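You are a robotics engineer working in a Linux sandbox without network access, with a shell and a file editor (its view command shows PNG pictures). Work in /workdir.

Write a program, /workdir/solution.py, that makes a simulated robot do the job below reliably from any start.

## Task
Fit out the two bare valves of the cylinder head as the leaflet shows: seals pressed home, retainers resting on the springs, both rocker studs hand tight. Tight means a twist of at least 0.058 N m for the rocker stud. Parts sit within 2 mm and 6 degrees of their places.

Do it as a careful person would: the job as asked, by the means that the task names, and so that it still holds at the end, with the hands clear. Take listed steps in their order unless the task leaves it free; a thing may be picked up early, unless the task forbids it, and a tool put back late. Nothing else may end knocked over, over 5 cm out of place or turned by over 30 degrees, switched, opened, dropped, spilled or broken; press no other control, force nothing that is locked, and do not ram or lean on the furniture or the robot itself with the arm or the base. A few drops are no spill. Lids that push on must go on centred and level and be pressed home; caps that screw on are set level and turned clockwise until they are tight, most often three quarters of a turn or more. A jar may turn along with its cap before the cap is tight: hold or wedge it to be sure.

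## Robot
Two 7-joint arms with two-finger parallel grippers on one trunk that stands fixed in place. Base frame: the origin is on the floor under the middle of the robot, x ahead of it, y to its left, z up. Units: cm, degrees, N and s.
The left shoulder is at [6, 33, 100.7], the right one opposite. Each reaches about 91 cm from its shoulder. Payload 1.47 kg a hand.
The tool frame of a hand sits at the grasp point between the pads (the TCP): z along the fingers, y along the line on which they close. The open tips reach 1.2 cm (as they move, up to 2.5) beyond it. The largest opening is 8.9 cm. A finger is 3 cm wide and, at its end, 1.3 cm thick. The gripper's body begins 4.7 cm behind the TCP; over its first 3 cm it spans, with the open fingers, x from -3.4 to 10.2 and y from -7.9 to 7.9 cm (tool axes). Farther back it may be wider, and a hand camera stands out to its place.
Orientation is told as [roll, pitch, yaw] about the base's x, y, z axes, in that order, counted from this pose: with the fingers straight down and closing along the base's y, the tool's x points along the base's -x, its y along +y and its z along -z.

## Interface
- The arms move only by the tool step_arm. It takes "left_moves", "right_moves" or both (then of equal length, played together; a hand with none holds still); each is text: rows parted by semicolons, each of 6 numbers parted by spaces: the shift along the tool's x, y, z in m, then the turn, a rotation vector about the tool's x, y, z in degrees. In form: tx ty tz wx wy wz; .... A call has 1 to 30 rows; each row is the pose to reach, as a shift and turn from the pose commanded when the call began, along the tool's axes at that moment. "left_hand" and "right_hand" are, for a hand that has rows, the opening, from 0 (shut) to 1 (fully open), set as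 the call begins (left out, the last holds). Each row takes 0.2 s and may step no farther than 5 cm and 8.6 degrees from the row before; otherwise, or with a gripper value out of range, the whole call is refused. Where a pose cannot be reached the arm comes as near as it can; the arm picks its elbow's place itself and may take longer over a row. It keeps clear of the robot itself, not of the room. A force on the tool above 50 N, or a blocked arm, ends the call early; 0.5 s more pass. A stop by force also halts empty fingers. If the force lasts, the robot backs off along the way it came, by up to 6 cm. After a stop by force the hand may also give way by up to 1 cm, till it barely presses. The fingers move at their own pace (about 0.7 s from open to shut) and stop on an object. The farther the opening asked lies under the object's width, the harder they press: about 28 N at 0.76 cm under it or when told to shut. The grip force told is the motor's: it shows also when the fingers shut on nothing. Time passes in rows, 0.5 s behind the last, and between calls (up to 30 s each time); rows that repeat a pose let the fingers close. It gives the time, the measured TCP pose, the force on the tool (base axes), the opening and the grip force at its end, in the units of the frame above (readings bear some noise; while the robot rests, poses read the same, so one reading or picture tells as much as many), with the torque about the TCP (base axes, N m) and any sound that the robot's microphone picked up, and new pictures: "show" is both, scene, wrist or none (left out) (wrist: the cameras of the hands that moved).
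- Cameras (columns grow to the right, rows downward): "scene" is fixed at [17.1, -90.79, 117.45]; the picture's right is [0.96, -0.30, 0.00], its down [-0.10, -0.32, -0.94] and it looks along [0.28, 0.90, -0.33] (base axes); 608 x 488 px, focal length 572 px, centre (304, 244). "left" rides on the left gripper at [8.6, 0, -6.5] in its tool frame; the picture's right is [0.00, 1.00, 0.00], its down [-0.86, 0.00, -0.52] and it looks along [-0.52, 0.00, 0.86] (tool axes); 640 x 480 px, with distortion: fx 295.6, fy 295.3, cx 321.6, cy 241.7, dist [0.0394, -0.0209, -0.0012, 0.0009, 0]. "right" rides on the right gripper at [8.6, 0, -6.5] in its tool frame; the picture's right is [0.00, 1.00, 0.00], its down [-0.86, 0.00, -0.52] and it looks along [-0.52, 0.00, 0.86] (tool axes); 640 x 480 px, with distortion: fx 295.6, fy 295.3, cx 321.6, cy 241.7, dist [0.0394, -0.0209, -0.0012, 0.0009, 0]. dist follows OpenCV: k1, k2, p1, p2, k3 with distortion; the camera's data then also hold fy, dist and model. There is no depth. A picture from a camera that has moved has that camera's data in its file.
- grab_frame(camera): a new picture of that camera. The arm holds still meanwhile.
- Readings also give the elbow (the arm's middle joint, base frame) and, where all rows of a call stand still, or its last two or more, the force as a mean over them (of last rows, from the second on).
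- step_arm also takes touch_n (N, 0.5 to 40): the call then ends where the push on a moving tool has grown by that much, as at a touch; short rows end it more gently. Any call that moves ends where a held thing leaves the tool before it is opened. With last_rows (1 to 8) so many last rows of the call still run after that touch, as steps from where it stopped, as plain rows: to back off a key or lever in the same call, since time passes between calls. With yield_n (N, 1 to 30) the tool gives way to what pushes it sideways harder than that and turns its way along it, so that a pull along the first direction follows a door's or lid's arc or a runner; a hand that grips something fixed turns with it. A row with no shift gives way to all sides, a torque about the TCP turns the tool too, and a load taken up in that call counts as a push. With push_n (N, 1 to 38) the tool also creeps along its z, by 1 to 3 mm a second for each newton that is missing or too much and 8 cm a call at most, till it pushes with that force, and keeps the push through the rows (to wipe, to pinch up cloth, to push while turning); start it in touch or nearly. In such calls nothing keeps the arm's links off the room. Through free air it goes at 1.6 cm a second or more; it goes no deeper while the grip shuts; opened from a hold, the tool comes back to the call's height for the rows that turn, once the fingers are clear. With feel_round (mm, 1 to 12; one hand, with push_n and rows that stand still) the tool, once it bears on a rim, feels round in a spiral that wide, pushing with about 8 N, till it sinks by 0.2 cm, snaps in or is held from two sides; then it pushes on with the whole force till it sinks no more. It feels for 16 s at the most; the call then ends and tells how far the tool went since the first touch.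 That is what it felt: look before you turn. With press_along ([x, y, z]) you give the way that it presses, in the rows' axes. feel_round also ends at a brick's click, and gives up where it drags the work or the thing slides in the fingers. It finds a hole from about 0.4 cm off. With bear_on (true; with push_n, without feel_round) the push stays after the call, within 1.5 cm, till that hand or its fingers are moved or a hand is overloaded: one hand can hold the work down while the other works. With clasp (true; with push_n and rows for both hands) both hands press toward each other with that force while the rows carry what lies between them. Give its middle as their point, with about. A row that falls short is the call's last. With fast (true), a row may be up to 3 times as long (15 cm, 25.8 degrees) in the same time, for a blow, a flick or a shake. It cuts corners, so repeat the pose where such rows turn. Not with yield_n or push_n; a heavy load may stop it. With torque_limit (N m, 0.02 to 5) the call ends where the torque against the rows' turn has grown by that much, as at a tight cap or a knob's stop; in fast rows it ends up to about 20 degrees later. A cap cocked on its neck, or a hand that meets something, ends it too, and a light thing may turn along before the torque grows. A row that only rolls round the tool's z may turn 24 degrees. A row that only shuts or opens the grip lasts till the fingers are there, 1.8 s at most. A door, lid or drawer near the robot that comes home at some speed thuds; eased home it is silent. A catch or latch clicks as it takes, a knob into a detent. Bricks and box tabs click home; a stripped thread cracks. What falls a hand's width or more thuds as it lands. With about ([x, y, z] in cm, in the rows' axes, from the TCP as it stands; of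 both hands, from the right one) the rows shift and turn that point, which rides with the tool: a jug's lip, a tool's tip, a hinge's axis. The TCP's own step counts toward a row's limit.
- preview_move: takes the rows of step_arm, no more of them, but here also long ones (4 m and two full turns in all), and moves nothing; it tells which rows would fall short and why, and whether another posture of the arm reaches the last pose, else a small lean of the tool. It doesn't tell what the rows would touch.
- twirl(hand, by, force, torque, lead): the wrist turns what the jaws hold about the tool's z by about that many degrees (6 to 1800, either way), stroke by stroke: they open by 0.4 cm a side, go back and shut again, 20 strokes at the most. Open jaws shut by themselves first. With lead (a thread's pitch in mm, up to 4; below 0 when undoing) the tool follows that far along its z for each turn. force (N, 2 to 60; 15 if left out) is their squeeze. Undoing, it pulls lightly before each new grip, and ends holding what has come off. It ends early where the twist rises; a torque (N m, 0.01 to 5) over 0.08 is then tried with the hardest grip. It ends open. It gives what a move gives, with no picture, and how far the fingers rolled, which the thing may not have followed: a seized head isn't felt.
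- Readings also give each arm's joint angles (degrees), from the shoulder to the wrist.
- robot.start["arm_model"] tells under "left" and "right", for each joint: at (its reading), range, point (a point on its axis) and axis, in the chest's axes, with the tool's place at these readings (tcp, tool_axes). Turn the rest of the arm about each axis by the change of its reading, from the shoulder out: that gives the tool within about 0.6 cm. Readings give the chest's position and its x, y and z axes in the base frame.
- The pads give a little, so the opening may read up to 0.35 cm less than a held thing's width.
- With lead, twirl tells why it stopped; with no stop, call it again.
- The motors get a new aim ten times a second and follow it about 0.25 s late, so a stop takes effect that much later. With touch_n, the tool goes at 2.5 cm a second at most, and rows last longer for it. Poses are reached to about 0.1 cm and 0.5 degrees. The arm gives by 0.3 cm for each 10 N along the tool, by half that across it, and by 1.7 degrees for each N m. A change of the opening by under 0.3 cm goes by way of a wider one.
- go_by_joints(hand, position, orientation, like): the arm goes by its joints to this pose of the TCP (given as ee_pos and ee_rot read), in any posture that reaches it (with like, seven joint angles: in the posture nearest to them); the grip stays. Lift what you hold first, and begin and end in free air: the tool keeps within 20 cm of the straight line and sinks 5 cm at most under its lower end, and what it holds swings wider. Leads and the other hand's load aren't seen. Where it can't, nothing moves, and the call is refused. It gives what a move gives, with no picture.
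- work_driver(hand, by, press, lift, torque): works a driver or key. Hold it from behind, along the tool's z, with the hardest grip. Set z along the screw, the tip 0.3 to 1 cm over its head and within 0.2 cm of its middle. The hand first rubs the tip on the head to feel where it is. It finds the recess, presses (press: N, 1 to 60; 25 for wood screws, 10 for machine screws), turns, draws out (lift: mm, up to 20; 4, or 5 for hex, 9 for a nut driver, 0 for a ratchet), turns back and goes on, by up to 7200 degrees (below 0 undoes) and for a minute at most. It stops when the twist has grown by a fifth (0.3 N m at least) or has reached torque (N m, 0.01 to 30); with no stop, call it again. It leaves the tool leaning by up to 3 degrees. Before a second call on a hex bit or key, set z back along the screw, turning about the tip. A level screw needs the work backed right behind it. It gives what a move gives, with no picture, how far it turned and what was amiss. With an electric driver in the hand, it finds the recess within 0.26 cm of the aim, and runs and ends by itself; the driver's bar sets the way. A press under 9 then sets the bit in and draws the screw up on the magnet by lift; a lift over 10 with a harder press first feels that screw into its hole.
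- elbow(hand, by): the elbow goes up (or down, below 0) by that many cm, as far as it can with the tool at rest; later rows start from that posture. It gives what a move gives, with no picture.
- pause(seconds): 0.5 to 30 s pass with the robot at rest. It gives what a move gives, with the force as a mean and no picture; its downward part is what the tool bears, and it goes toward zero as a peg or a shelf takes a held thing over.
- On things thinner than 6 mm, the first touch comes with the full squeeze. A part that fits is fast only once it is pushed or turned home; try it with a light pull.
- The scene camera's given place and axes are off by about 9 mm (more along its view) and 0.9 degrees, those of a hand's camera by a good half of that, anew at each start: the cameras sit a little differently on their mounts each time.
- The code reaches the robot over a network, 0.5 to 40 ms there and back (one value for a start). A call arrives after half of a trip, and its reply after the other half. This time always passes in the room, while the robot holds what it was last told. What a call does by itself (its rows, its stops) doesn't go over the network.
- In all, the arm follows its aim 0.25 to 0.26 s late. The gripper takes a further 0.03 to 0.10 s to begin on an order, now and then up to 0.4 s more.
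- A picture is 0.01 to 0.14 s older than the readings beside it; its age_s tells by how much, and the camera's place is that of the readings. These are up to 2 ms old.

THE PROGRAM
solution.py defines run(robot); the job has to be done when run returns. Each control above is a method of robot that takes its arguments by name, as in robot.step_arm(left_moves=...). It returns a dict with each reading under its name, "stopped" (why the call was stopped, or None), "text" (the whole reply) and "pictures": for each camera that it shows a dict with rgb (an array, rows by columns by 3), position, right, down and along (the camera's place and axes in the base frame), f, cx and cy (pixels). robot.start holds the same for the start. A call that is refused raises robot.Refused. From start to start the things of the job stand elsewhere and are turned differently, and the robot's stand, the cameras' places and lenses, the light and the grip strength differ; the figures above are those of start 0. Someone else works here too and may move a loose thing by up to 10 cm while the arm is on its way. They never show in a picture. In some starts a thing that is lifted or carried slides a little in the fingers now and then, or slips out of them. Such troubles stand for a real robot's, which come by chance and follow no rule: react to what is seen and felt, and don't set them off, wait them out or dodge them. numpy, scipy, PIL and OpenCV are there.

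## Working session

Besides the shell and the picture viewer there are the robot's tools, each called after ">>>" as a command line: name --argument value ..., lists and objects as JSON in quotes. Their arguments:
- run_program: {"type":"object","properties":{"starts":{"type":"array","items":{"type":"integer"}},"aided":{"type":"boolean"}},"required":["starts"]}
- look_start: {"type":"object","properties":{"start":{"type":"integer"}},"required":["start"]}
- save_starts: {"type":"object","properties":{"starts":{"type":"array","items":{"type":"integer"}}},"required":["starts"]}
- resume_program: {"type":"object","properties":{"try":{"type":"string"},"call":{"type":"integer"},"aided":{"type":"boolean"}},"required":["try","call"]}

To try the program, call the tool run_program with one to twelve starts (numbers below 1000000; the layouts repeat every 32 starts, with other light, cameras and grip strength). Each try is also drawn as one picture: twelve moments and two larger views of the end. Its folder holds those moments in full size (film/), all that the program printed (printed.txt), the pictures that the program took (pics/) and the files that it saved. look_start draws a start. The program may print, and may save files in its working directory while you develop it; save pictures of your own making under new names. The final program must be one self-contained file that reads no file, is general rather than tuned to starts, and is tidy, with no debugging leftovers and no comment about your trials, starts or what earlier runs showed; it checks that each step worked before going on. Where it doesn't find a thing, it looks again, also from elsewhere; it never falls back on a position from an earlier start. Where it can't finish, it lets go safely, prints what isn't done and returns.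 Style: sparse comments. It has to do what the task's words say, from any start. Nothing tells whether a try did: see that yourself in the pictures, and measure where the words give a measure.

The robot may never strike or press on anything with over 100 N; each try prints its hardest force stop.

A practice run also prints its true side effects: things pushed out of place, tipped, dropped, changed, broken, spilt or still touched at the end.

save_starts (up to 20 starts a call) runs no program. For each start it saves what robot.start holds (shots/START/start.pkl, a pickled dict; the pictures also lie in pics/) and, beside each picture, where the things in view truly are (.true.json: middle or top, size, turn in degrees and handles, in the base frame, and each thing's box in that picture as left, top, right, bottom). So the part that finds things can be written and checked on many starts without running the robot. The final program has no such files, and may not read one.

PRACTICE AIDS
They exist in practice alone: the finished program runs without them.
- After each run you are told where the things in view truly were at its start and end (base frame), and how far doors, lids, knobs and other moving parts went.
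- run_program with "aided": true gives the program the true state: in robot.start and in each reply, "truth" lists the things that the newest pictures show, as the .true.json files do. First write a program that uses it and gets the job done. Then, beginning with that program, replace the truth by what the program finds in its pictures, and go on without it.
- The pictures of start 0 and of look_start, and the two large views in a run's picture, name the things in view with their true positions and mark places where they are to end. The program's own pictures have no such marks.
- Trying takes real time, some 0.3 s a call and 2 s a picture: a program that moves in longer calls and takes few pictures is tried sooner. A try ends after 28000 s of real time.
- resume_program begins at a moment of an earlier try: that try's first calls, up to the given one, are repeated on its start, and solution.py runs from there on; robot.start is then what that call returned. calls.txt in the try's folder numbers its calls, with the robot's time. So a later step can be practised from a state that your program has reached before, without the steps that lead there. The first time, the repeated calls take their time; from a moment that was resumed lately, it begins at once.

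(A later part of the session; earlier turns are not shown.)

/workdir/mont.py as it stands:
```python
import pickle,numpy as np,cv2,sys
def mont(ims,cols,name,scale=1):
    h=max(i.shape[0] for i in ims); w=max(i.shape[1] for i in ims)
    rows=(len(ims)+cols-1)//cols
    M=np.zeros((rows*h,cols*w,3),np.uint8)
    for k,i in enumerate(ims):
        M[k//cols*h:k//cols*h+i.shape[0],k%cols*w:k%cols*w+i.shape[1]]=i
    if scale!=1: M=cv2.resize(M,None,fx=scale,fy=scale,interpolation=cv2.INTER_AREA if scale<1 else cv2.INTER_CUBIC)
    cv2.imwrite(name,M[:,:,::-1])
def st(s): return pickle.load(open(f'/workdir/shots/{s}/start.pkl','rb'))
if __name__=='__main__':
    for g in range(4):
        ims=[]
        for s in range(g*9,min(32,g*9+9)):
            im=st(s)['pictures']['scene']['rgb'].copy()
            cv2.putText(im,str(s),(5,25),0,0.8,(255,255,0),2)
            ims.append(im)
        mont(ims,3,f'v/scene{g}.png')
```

View /workdir/v/a.png

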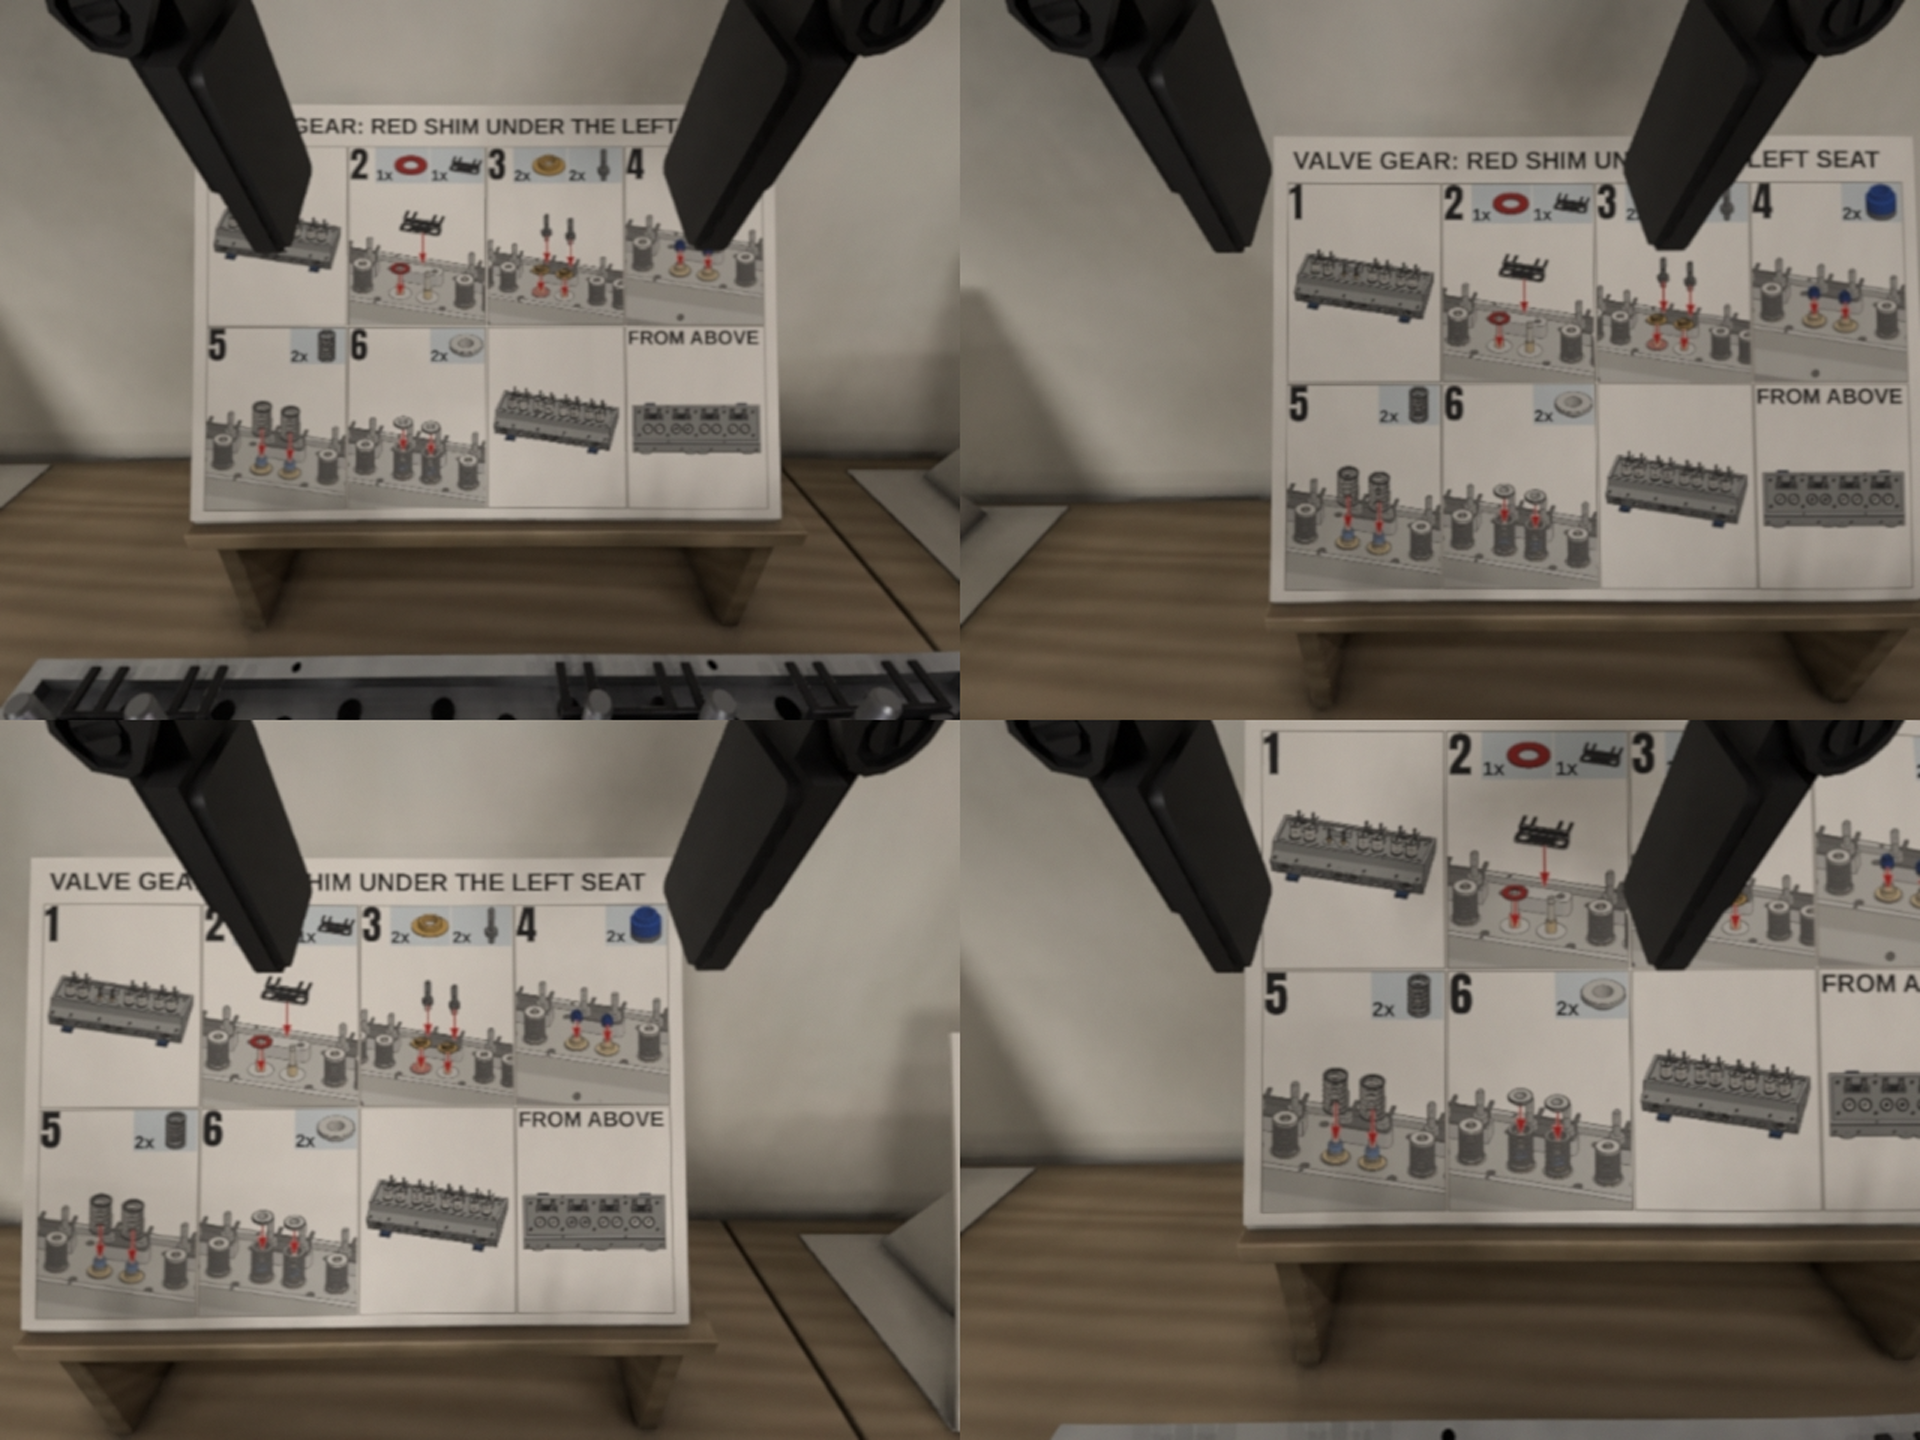

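View /workdir/v/b.png

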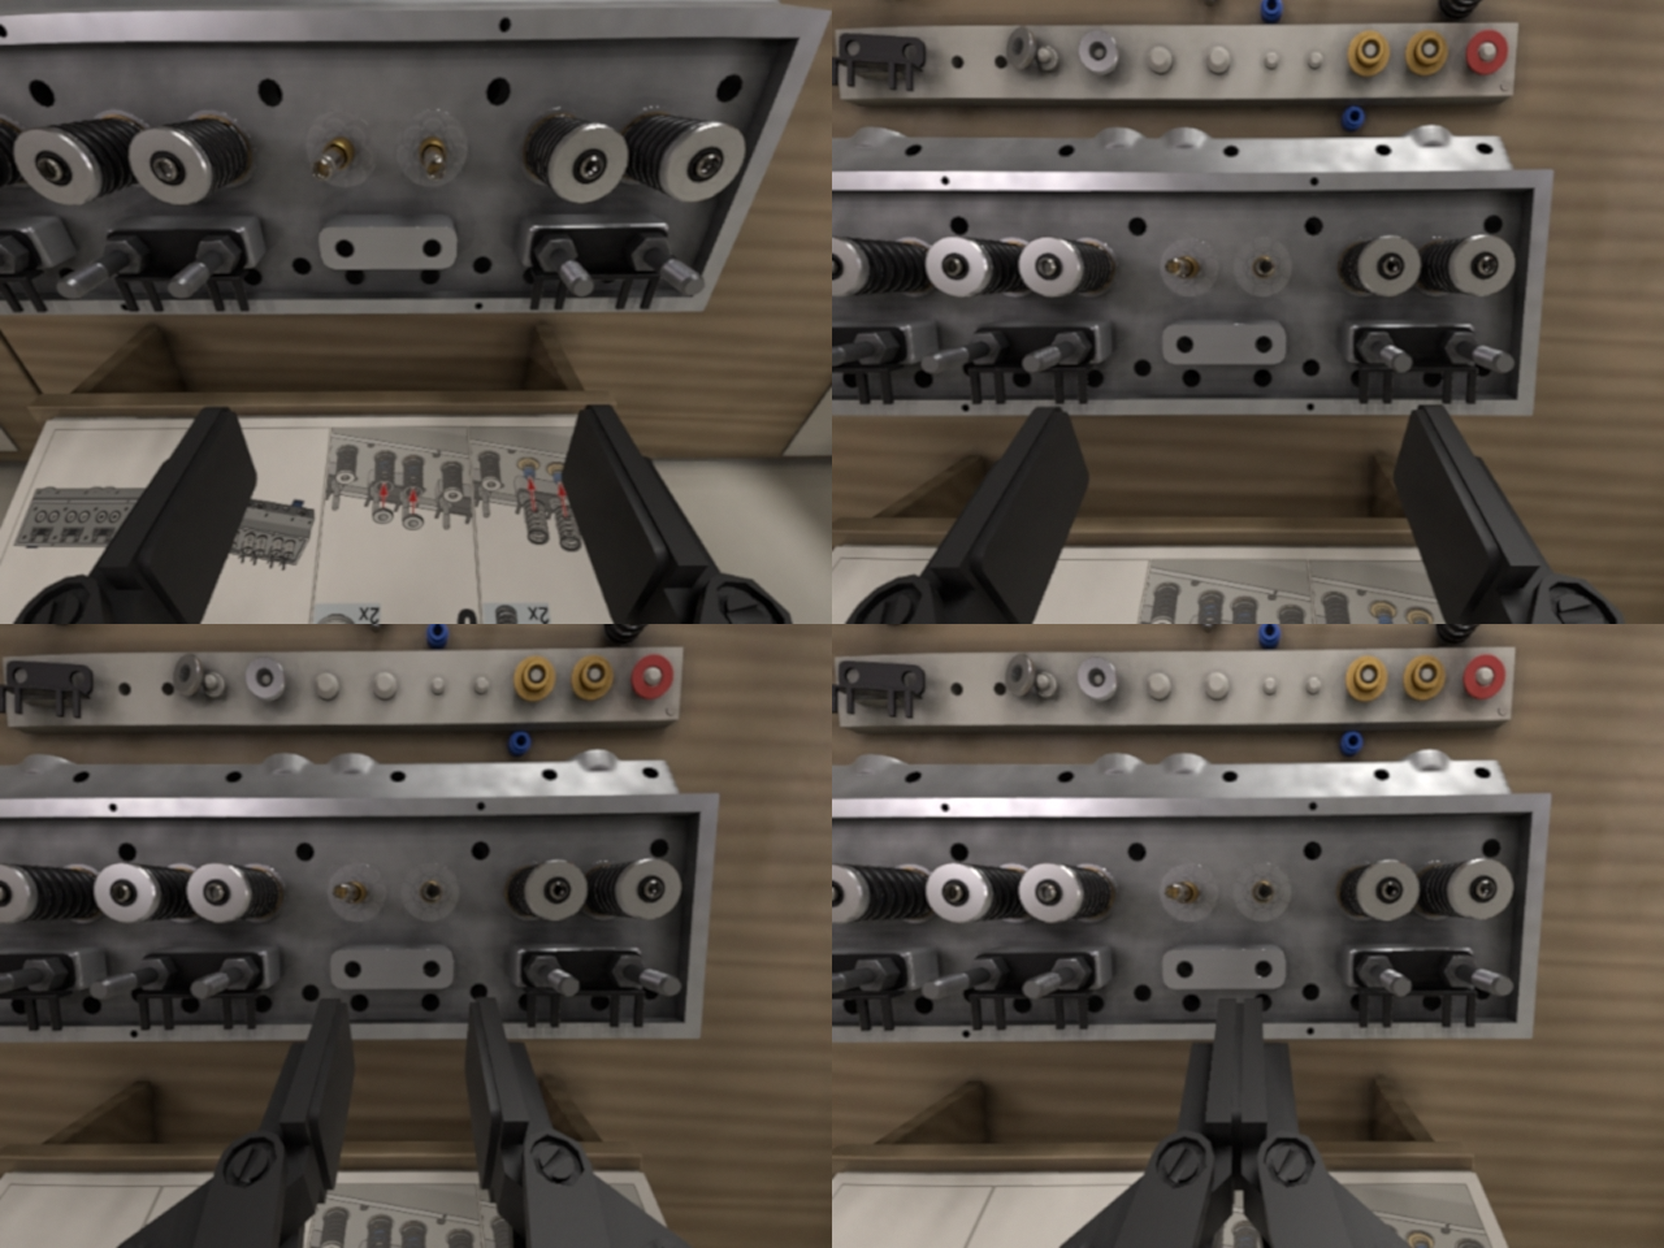

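```bash
cd /workdir
python3 -c "
from mont import *
for s in range(32):
    d=st(s);o=[]
    for c in ['left','right']:
        p=d['pictures'][c];g=cv2.cvtColor(p['rgb'],cv2.COLOR_RGB2GRAY).astype(np.float32)
        def gm(x): return np.hypot(cv2.Sobel(x,-1,1,0),cv2.Sobel(x,-1,0,1))
        a=gm(g);b=gm(cv2.GaussianBlur(g,(0,0),1.5));m=b>np.percentile(b,98)
        n=np.median(np.abs(g-cv2.GaussianBlur(g,(0,0),1)))
        o.append('%s sh %.2f n %.2f mean %s f %.0f c %.0f %.0f d %s j %s'%(c[0],(a[m]/b[m]).mean(),n,p['rgb'].mean((0,1)).astype(int),p['f'],p['cx'],p['cy'],p['dist'][:2],np.array(d[c+'_joint angles'])[[0,2,6]].astype(int)))
    print(s,' | '.join(o))
"
```

```text
0 l sh 1.62 n 0.70 mean [97 89 78] f 296 c 322 242 d [ 0.0394 -0.0209] j [  65  -25 -137] | r sh 1.49 n 0.75 mean [104  95  86] f 296 c 322 242 d [ 0.0394 -0.0209] j [  81  -47 -138]
1 l sh 1.49 n 0.69 mean [110 108  97] f 296 c 322 242 d [ 0.0394 -0.0209] j [-58  18 139] | r sh 1.53 n 0.70 mean [87 83 73] f 296 c 322 242 d [ 0.0394 -0.0209] j [  49    5 -125]
2 l sh 1.51 n 0.70 mean [99 97 89] f 296 c 322 242 d [ 0.0394 -0.0209] j [  48  -30 -157] | r sh 1.69 n 0.84 mean [106 101  93] f 296 c 322 242 d [ 0.0394 -0.0209] j [   9   22 -147]
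3 l sh 1.54 n 0.70 mean [88 86 83] f 296 c 322 242 d [ 0.0394 -0.0209] j [  64  -31 -145] | r sh 1.75 n 0.82 mean [96 95 92] f 296 c 322 242 d [ 0.0394 -0.0209] j [  10   23 -146]
4 l sh 1.63 n 0.70 mean [89 88 83] f 296 c 322 242 d [ 0.0394 -0.0209] j [  54  -28 -150] | r sh 1.74 n 0.88 mean [108 103  95] f 296 c 322 242 d [ 0.0394 -0.0209] j [  52  -14 -141]
5 l sh 1.41 n 0.67 mean [105 101  89] f 296 c 322 242 d [ 0.0394 -0.0209] j [-45  22 153] | r sh 1.71 n 0.89 mean [114 106  91] f 296 c 322 242 d [ 0.0394 -0.0209] j [  22   13 -144]
6 l sh 1.60 n 0.73 mean [90 87 84] f 296 c 322 242 d [ 0.0394 -0.0209] j [  42   -9 -145] | r sh 1.57 n 0.69 mean [86 82 79] f 296 c 322 242 d [ 0.0394 -0.0209] j [  66  -25 -137]
7 l sh 1.67 n 0.70 mean [103 102  95] f 296 c 322 242 d [ 0.0394 -0.0209] j [-63  40 153] | r sh 1.75 n 0.81 mean [97 91 82] f 296 c 322 242 d [ 0.0394 -0.0209] j [  27    6 -146]
8 l sh 1.45 n 0.66 mean [105  98  86] f 296 c 322 242 d [ 0.0394 -0.0209] j [  69  -38 -144] | r sh 1.63 n 0.81 mean [105  99  91] f 296 c 322 242 d [ 0.0394 -0.0209] j [  55  -17 -140]
9 l sh 1.66 n 0.71 mean [97 89 80] f 296 c 322 242 d [ 0.0394 -0.0209] j [  37  -15 -155] | r sh 1.52 n 0.67 mean [79 73 68] f 296 c 322 242 d [ 0.0394 -0.0209] j [  64  -25 -137]
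10 l sh 1.63 n 0.71 mean [83 81 75] f 296 c 322 242 d [ 0.0394 -0.0209] j [  39   -4 -144] | r sh 1.68 n 0.83 mean [103 101  96] f 296 c 322 242 d [ 0.0394 -0.0209] j [  66  -25 -137]
11 l sh 1.58 n 0.78 mean [123 116 109] f 296 c 322 242 d [ 0.0394 -0.0209] j [  63  -24 -138] | r sh 1.66 n 0.86 mean [102  97  92] f 296 c 322 242 d [ 0.0394 -0.0209] j [  48   -9 -141]
12 l sh 1.65 n 0.76 mean [106 103  93] f 296 c 322 242 d [ 0.0394 -0.0209] j [  66  -36 -142] | r sh 1.61 n 0.80 mean [106 107 100] f 296 c 322 242 d [ 0.0394 -0.0209] j [  37    4 -137]
13 l sh 1.50 n 0.78 mean [126 117 105] f 296 c 322 242 d [ 0.0394 -0.0209] j [  83  -46 -135] | r sh 1.49 n 0.68 mean [105 101  89] f 296 c 322 242 d [ 0.0394 -0.0209] j [  45  -15 -150]
14 l sh 1.59 n 0.79 mean [107 107 105] f 296 c 322 242 d [ 0.0394 -0.0209] j [  66  -26 -137] | r sh 1.45 n 0.67 mean [109 101  96] f 296 c 322 242 d [ 0.0394 -0.0209] j [  63  -24 -138]
15 l sh 1.52 n 0.70 mean [100  99  94] f 296 c 322 242 d [ 0.0394 -0.0209] j [  86  -48 -136] | r sh 1.45 n 0.73 mean [99 98 94] f 296 c 322 242 d [ 0.0394 -0.0209] j [  83  -49 -141]
16 l sh 1.76 n 0.78 mean [94 92 92] f 296 c 322 242 d [ 0.0394 -0.0209] j [  41   -7 -145] | r sh 1.68 n 0.75 mean [ 93  97 101] f 296 c 322 242 d [ 0.0394 -0.0209] j [  63  -24 -137]
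17 l sh 1.75 n 0.74 mean [92 91 83] f 296 c 322 242 d [ 0.0394 -0.0209] j [  69  -28 -135] | r sh 1.48 n 0.72 mean [93 89 80] f 296 c 322 242 d [ 0.0394 -0.0209] j [  56  -17 -140]
18 l sh 1.70 n 0.77 mean [100  94  89] f 296 c 322 242 d [ 0.0394 -0.0209] j [  62  -23 -138] | r sh 1.50 n 0.64 mean [87 83 78] f 296 c 322 242 d [ 0.0394 -0.0209] j [  56  -17 -139]
19 l sh 1.45 n 0.70 mean [111 106  95] f 296 c 322 242 d [ 0.0394 -0.0209] j [  67  -26 -135] | r sh 1.68 n 0.76 mean [110 100  87] f 296 c 322 242 d [ 0.0394 -0.0209] j [  73  -42 -143]
20 l sh 1.53 n 0.82 mean [125 117 112] f 296 c 322 242 d [ 0.0394 -0.0209] j [  59  -20 -140] | r sh 1.57 n 0.70 mean [91 89 88] f 296 c 322 242 d [ 0.0394 -0.0209] j [  36   -7 -150]
21 l sh 1.38 n 0.77 mean [138 129 121] f 296 c 322 242 d [ 0.0394 -0.0209] j [  66  -26 -137] | r sh 1.65 n 0.73 mean [101  97  91] f 296 c 322 242 d [ 0.0394 -0.0209] j [  80  -46 -138]
22 l sh 1.45 n 0.73 mean [133 130 121] f 296 c 322 242 d [ 0.0394 -0.0209] j [-56  32 150] | r sh 1.61 n 0.80 mean [113 105  98] f 296 c 322 242 d [ 0.0394 -0.0209] j [  38    4 -138]
23 l sh 1.50 n 0.66 mean [114 102  86] f 296 c 322 242 d [ 0.0394 -0.0209] j [-75  42 142] | r sh 1.56 n 0.71 mean [106  96  82] f 296 c 322 242 d [ 0.0394 -0.0209] j [  36    4 -139]
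24 l sh 1.72 n 0.75 mean [85 85 83] f 296 c 322 242 d [ 0.0394 -0.0209] j [  68  -35 -144] | r sh 1.56 n 0.72 mean [84 84 84] f 296 c 322 242 d [ 0.0394 -0.0209] j [   9   21 -149]
25 l sh 1.43 n 0.62 mean [87 83 77] f 296 c 322 242 d [ 0.0394 -0.0209] j [  62  -22 -139] | r sh 1.58 n 0.68 mean [84 79 73] f 296 c 322 242 d [ 0.0394 -0.0209] j [  56  -18 -141]
26 l sh 1.62 n 0.71 mean [90 90 85] f 296 c 322 242 d [ 0.0394 -0.0209] j [  51  -13 -141] | r sh 1.70 n 0.82 mean [106  99  91] f 296 c 322 242 d [ 0.0394 -0.0209] j [  72  -41 -139]
27 l sh 1.60 n 0.75 mean [104 107 104] f 296 c 322 242 d [ 0.0394 -0.0209] j [  75  -43 -139] | r sh 1.44 n 0.66 mean [97 97 92] f 296 c 322 242 d [ 0.0394 -0.0209] j [  39   -1 -142]
28 l sh 1.51 n 0.70 mean [104  97  89] f 296 c 322 242 d [ 0.0394 -0.0209] j [  72  -41 -143] | r sh 1.62 n 0.74 mean [89 84 81] f 296 c 322 242 d [ 0.0394 -0.0209] j [  56  -18 -140]
29 l sh 1.53 n 0.70 mean [98 94 87] f 296 c 322 242 d [ 0.0394 -0.0209] j [  59  -21 -140] | r sh 1.79 n 0.78 mean [87 84 79] f 296 c 322 242 d [ 0.0394 -0.0209] j [  58  -20 -140]
30 l sh 1.62 n 0.77 mean [94 93 91] f 296 c 322 242 d [ 0.0394 -0.0209] j [  68  -28 -135] | r sh 1.54 n 0.68 mean [78 81 81] f 296 c 322 242 d [ 0.0394 -0.0209] j [  43   -5 -141]
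31 l sh 1.63 n 0.79 mean [111 104  92] f 296 c 322 242 d [ 0.0394 -0.0209] j [  63  -24 -138] | r sh 1.54 n 0.73 mean [100  87  73] f 296 c 322 242 d [ 0.0394 -0.0209] j [  58  -19 -139]
```

```bash
cd /workdir; cat > dev.py <<'E'
import numpy as np, pickle, os, time, json
from scipy.spatial.transform import Rotation as Rot
R0=np.diag([-1.,1,-1])
def rpy(r,p,y): return Rot.from_euler('xyz',[r,p,y],degrees=True).as_matrix()@R0
LOG=[]
def save():
    pickle.dump(LOG,open('log.pkl','wb'))
class Arm:
    def __init__(s,robot,side):
        s.r=robot;s.side=side
        s.p=np.array(robot.start[side+'_ee_pos']);s.R=rpy(*robot.start[side+'_ee_rot'])
    def rec(s,o,tag):
        S=s.side
        LOG.append(dict(tag=tag,side=S,p=s.p.copy(),R=s.R.copy(),o={k:v for k,v in o.items() if k not in('text','pictures')},pic=o.get('pictures',{}).get(S),scene=o.get('pictures',{}).get('scene')))
        print(len(LOG)-1,tag,np.round(s.p,2),o[S+'_ee_pos'],o[S+'_ee_rot'],o['stopped'],o['t'],'F',o[S+'_force'],'g',o[S+'_finger_gap'],o[S+'_finger_force'],np.round(o[S+'_joint angles']).astype(int),'%.1f'%(time.time()-T0))
    def go(s,p,R=None,hand=None,tag='',step=4,hold=1,**kw):
        p=np.array(p,float); R=s.R if R is None else R
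        d=s.R.T@(p-s.p); w=Rot.from_matrix(s.R.T@R).as_rotvec(degrees=True)
        n=int(max(1,np.ceil(np.linalg.norm(d)/step),np.ceil(np.linalg.norm(w)/8)))
        rows=['%.5f %.5f %.5f %.3f %.3f %.3f'%(*(d*k/n/100),*(w*k/n)) for k in list(range(1,n+1))+[n]*hold]
        a={s.side+'_moves':';'.join(rows)}
        if hand is not None:a[s.side+'_hand']=hand
        o=s.r.step_arm(**a,**kw)
        s.p=p;s.R=R
        s.rec(o,tag)
        return o
    def sync(s,o):
        s.p=np.array(o[s.side+'_ee_pos']);s.R=rpy(*o[s.side+'_ee_rot'])
    def look(s,target,dist,yaw,pitch,roll=0,zmin=0,ang=0,**kw):
        R=Rot.from_euler('z',yaw,degrees=True).as_matrix()@rpy(roll,pitch,0)
        a=np.radians(31.2+ang); ray=R@[-np.sin(a),0,np.cos(a)]
        p=np.array(target)-ray*dist-R@[8.6,0,-6.5]
        if p[2]<zmin: p=p-ray*(zmin-p[2])/-ray[2]
        return s.go(p,R,show='wrist',**kw)
T0=time.time()
E
cat > solution.py <<'E'
import sys; sys.path.insert(0,'/workdir')
from dev import *
def run(robot):
    L=Arm(robot,'left');R=Arm(robot,'right')
    L.go([30,50,114],rpy(0,0,0))
    V=np.array([62,6.5,86.])
    for yaw,pitch,roll,dy in [(0,0,0,0),(0,20,0,0),(0,-12,0,0),(0,10,20,0),(0,10,-10,0),(0,10,0,-12),(0,10,0,-24),(-20,10,0,8),(-45,10,0,0),(-90,20,0,0),(-90,0,0,0),(-90,10,20,0),(-90,10,0,-20),(-135,20,0,0),(-180,30,0,-5),(-90,15,0,-10),(0,-15,0,-15)]:
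        R.look(V+[0,dy,0],18,yaw,pitch,roll,zmin=98,tag='head')
    R.go([45,0,100],rpy(0,0,0))
    for y in (24,12,0,-10,-22):
        R.look([43.5,y,75],20,-30 if y<-15 else 0,10,zmin=84,tag='rack')
        R.look([43.5,y,75],20,-90,20,zmin=84,tag='rack')
    save()
E
```

```text
(no output)
```

>>> run_program --starts '[3]'

```text
start 3: the program ran to its end; ended at 65 s after 29 calls; force stops 0; side effects: none; picture: runs/005_start3/film.png
truly, at the start (base frame, cm): brass spring seat middle [43.5, 22.2, 76.0], turned 90.0 degrees; black valve spring middle [39.6, 32.8, 75.5], turned 160.0 degrees; silver spring retainer middle [43.5, -3.9, 75.8], turned 90.0 degrees; brass spring seat middle [43.5, 17.6, 76.0], turned 90.0 degrees; black valve spring middle [36.7, 19.1, 75.5], turned -174.0 degrees; silver spring retainer middle [43.5, -8.5, 75.8], turned 90.0 degrees; red spring shim middle [43.5, 27.0, 75.7], turned 90.0 degrees; black guide plate middle [44.3, -22.2, 76.4], turned -90.0 degrees; blue stem seal middle [35.5, 4.5, 73.7], turned 23.0 degrees; rocker stud middle [35.9, 10.7, 73.8], turned 101.0 degrees; blue stem seal middle [34.6, 28.6, 73.7], turned 107.0 degrees; rocker stud middle [50.1, -26.0, 75.9], turned -16.0 degrees; valve gear leaflet middle [89.0, 1.0, 98.3], turned -89.0 degrees
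truly, at the end (base frame, cm): brass spring seat middle [43.5, 22.2, 76.0], turned 90.0 degrees; black valve spring middle [39.6, 32.8, 75.5], turned 160.0 degrees; silver spring retainer middle [43.5, -3.9, 75.8], turned 90.0 degrees; brass spring seat middle [43.5, 17.6, 76.0], turned 90.0 degrees; black valve spring middle [36.7, 19.1, 75.5], turned -174.0 degrees; silver spring retainer middle [43.5, -8.5, 75.8], turned 90.0 degrees; red spring shim middle [43.5, 27.0, 75.7], turned 90.0 degrees; black guide plate middle [44.3, -22.2, 76.4], turned -90.0 degrees; blue stem seal middle [35.5, 4.5, 73.7], turned 23.0 degrees; rocker stud middle [35.9, 10.7, 73.8], turned 101.0 degrees; blue stem seal middle [34.6, 28.6, 73.7], turned 107.0 degrees; rocker stud middle [50.1, -26.0, 75.9], turned -16.0 degrees; white mailer right front ear middle [39.3, 64.8, 73.1], turned to -0.0 degrees (shut 90.0, open 0.0); white mailer right inner wall middle [47.5, 56.6, 73.1], turned to -0.0 degrees (shut 90.0, open 0.0)
truly, parts that move: white mailer right front ear turns from 90 (shut) to 0 (open) degrees: -0 at the start, -0 to -0 on the way, -0 at the end; white mailer right inner wall turns from 90 (shut) to 0 (open) degrees: -0 at the start, -0 to -0 on the way, -0 at the end; white mailer right wall top turns from 90 (shut) to 0 (open) degrees: -0 at the start, -0 to -0 on the way, -0 at the end; white mailer right outer wall turns from 90 (shut) to 0 (open) degrees: -0 at the start, -0 to -0 on the way, -0 at the end
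5  7.29 98.  ] [54.34, 7.33, 96.17] [36.2, 9.9, -87.3] None 22.4 F [0.3, 0.7, -0.3] g 8.88 0.1 [ 39  13   3 114 -42  24 -14] 37.3
13 head [ 62.   -13.12  98.  ] [58.54, -13.09, 97.49] [16.5, 9.9, -87.1] None 24.4 F [0.1, 0.8, -0.2] g 8.88 0.2 [ 14   5   6 116   6  40 -76] 40.8
14 head [60.8  5.3 98. ] [57.25, 5.2, 97.01] [13.1, 30.9, -129.2] None 26.4 F [0.5, 0.7, -0.4] g 8.88 0.0 [ 35  14   2 112 -18  22   5] 44.0
15 head [58.26  1.5  98.  ] [54.92, 1.52, 96.47] [-0.5, 46.2, 179.5] None 28.4 F [0.3, 1.0, 0.0] g 8.88 0.0 [ 57   9 -17 120 -63  28  92] 47.3
16 head [62.   -4.17 98.  ] [58.47, -4.15, 97.42] [16.5, 14.5, -85.7] None 31.5 F [0.1, 0.0, 0.4] g 8.88 0.1 [ 27  11   0 110  10  39 -72] 51.7
17 head [55.25 -8.5  98.  ] [51.88, -8.43, 95.45] [0.1, -31.0, 0.0] None 34.6 F [-0.6, 0.1, -0.4] g 8.88 0.1 [  28   -4    2  133  -34   28 -122] 56.1
18  [ 45.   0. 100.] [41.61, 0.02, 94.47] [0.3, -16.3, 0.1] None 36.1 F [0.0, 0.2, 0.0] g 8.88 0.2 [  37   -3   10  128  -16   45 -123] 57.5
19 rack [43.61 24.   85.75] [43.94, 24.02, 80.76] [0.1, -6.3, 0.1] None 38.4 F [1.0, -0.5, 1.3] g 8.88 0.0 [  50   51   12   70  -17   58 -114] 61.0
20 rack [43.5  22.03 85.57] [44.14, 21.98, 80.43] [16.8, 19.2, -84.4] None 41.5 F [-0.4, 0.6, 0.3] g 8.88 0.1 [ 60  37  -4 104   4  14 -40] 65.1
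21 rack [43.61 12.   85.75] [44.09, 12.08, 80.5] [0.2, -5.8, 0.0] None 44.7 F [0.3, 0.3, -1.0] g 8.88 0.3 [  39   32   14  102  -17   44 -118] 69.7
22 rack [43.5  10.03 85.57] [44.14, 10.07, 80.39] [17.0, 19.3, -84.2] None 47.8 F [-0.1, -1.5, -0.5] g 8.88 0.0 [ 46  24   4 127   8   4 -53] 73.1
23 rack [43.61  0.   85.75] [44.25, -0.01, 80.62] [0.5, -5.9, -0.1] None 51.0 F [-0.2, -0.2, 0.6] g 8.88 0.0 [  26   18   16  124  -16   34 -126] 77.0
24 rack [43.5  -1.97 85.57] [44.1, -2.03, 80.31] [16.7, 19.4, -84.2] None 54.1 F [0.7, 0.5, 0.0] g 8.88 0.0 [ 16  14  26 143  30   0 -84] 80.7
25 rack [ 43.61 -10.    85.75] [44.27, -10.15, 80.58] [0.1, -6.1, 0.2] None 57.3 F [0.0, 0.6, 0.3] g 8.88 0.1 [  13    9   18  138  -12   28 -138] 84.5
26 rack [ 43.5  -11.97  85.57] [44.02, -11.98, 80.28] [16.8, 19.5, -84.0] None 60.4 F [0.0, 0.0, -0.2] g 8.88 0.1 [   4    6   29  148   65    7 -124] 88.6
27 rack [ 43.59 -22.05  85.75] [44.29, -22.23, 80.59] [8.1, -3.8, -29.4] None 62.7 F [0.0, -0.7, 0.1] g 8.88 0.0 [  -2    0   18  151    9   21 -143] 92.0
28 rack [ 43.5  -23.97  85.57] [44.06, -23.87, 80.4] [17.0, 19.4, -84.3] None 65.1 F [0.2, -0.2, -0.1] g 8.88 0.0 [  -2   -1   15  154   66   18 -142] 95.2
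```

```bash
cd /workdir; cut -c1-200 runs/005_start3/printed.txt | head -16; python3 -c "
import pickle
L=pickle.load(open('runs/005_start3/log.pkl','rb'))
for i in (4,5,6,7,8,9,10,11): print(L[i]['o'].keys()-L[1]['o'].keys(), {k:v for k,v in L[i]['o'].items() if 'right' in k and ('allow' in k or k not in L[1]['o'])})
"
```

```text
0  [ 30.  50. 114.] [29.97, 50.1, 114.0] [-0.2, -0.1, 0.1] None 1.8 F [-0.1, -0.1, 0.0] g 8.87 0.0 [  56  -64  -38  114  -39  118 -164] 1.7
1 head [59.4  6.5 98. ] [59.45, 6.47, 98.0] [-0.1, 0.0, 0.0] None 3.9 F [0.7, -0.3, 1.2] g 8.88 0.1 [  26   45   22   52  -16   86 -137] 4.9
2 head [63.69  6.5  98.  ] [60.26, 6.53, 97.97] [0.3, 4.1, 0.2] None 5.0 F [0.1, -0.4, 0.2] g 8.88 0.1 [  32   62   20   20  -15  102 -141] 7.5
3 head [56.2  6.5 98. ] [52.93, 6.39, 95.76] [0.0, -27.9, 0.2] None 7.2 F [0.8, -0.2, -1.0] g 8.88 0.1 [  25   16   22  106  -38   45 -111] 11.2
4 head [61.21  2.25 98.  ] [57.82, 2.23, 97.1] [20.3, -6.1, 0.3] None 8.7 F [-0.1, 0.1, 0.3] g 8.88 0.1 [   2   22   33   97    3   48 -152] 13.9
5 head [61.52  8.57 98.  ] [57.97, 8.66, 97.43] [-9.8, -6.0, 0.0] None 10.4 F [0.2, -0.3, 0.1] g 8.88 0.0 [  34   49   20   46  -26   90 -131] 16.7
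6 head [61.62 -5.5  98.  ] [57.97, -5.32, 97.4] [0.2, -6.1, 0.0] None 12.1 F [-0.7, -0.9, 1.0] g 8.88 0.1 [   8   20   25   93  -13   64 -144] 19.7
7 head [ 61.62 -17.5   98.  ] [58.07, -17.36, 97.36] [0.3, -6.1, 0.0] None 13.4 F [0.4, 0.5, 0.7] g 8.88 0.1 [  -4   10   22  106   -6   59 -159] 22.3
8 head [61.65 14.63 98.  ] [58.07, 14.58, 97.31] [5.4, -5.0, -19.3] None 16.1 F [0.8, -0.2, -1.0] g 8.88 0.2 [  33   49   22   48  -20   79 -111] 26.0
9 head [61.73  6.77 98.  ] [58.25, 6.74, 97.22] [11.2, -1.3, -44.1] None 17.7 F [-0.2, -0.2, -0.6] g 8.88 0.0 [ 21  30  22  81 -12  60 -92] 28.8
10 head [62.    4.81 98.  ] [58.58, 4.8, 97.34] [17.0, 19.3, -84.1] None 19.7 F [0.2, 0.1, 0.7] g 8.88 0.0 [ 16  19  19 102   3  36 -62] 32.1
11 head [62.   9.1 98. ] [58.58, 9.04, 97.33] [15.9, 0.0, -89.7] None 21.1 F [0.1, -0.8, -1.3] g 8.88 0.1 [ 34  32  11  76 -19  61 -40] 34.7
12 head [57.75  7.29 98.  ] [54.34, 7.33, 96.17] [36.2, 9.9, -87.3] None 22.4 F [0.3, 0.7, -0.3] g 8.88 0.1 [ 39  13   3 114 -42  24 -14] 37.3
13 head [ 62.   -13.12  98.  ] [58.54, -13.09, 97.49] [16.5, 9.9, -87.1] None 24.4 F [0.1, 0.8, -0.2] g 8.88 0.2 [ 14   5   6 116   6  40 -76] 40.8
14 head [60.8  5.3 98. ] [57.25, 5.2, 97.01] [13.1, 30.9, -129.2] None 26.4 F [0.5, 0.7, -0.4] g 8.88 0.0 [ 35  14   2 112 -18  22   5] 44.0
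15 head [58.26  1.5  98.  ] [54.92, 1.52, 96.47] [-0.5, 46.2, 179.5] None 28.4 F [0.3, 1.0, 0.0] g 8.88 0.0 [ 57   9 -17 120 -63  28  92] 47.3
set() {"right joints allow a turn about the tool's z of": [340.0, -50.0]}
set() {"right joints allow a turn about the tool's z of": [320.0, -50.0]}
set() {"right joints allow a turn about the tool's z of": [330.0, -30.0]}
set() {"right joints allow a turn about the tool's z of": [340.0, -20.0]}
set() {"right joints allow a turn about the tool's z of": [300.0, -70.0]}
set() {"right joints allow a turn about the tool's z of": [290.0, -90.0]}
set() {"right joints allow a turn about the tool's z of": [250.0, -150.0]}
set() {"right joints allow a turn about the tool's z of": [230.0, -140.0]}
```

```bash
cd /workdir
python3 -c "
from mont import *
L=pickle.load(open('runs/005_start3/log.pkl','rb'))
mont([L[i]['pic']['rgb'] for i in (1,3,10,11,15,17)],3,'v/a.png')
mont([L[i]['pic']['rgb'] for i in (19,20,21,22,25,27)],3,'v/b.png')
"
```

```text
(no output)
```

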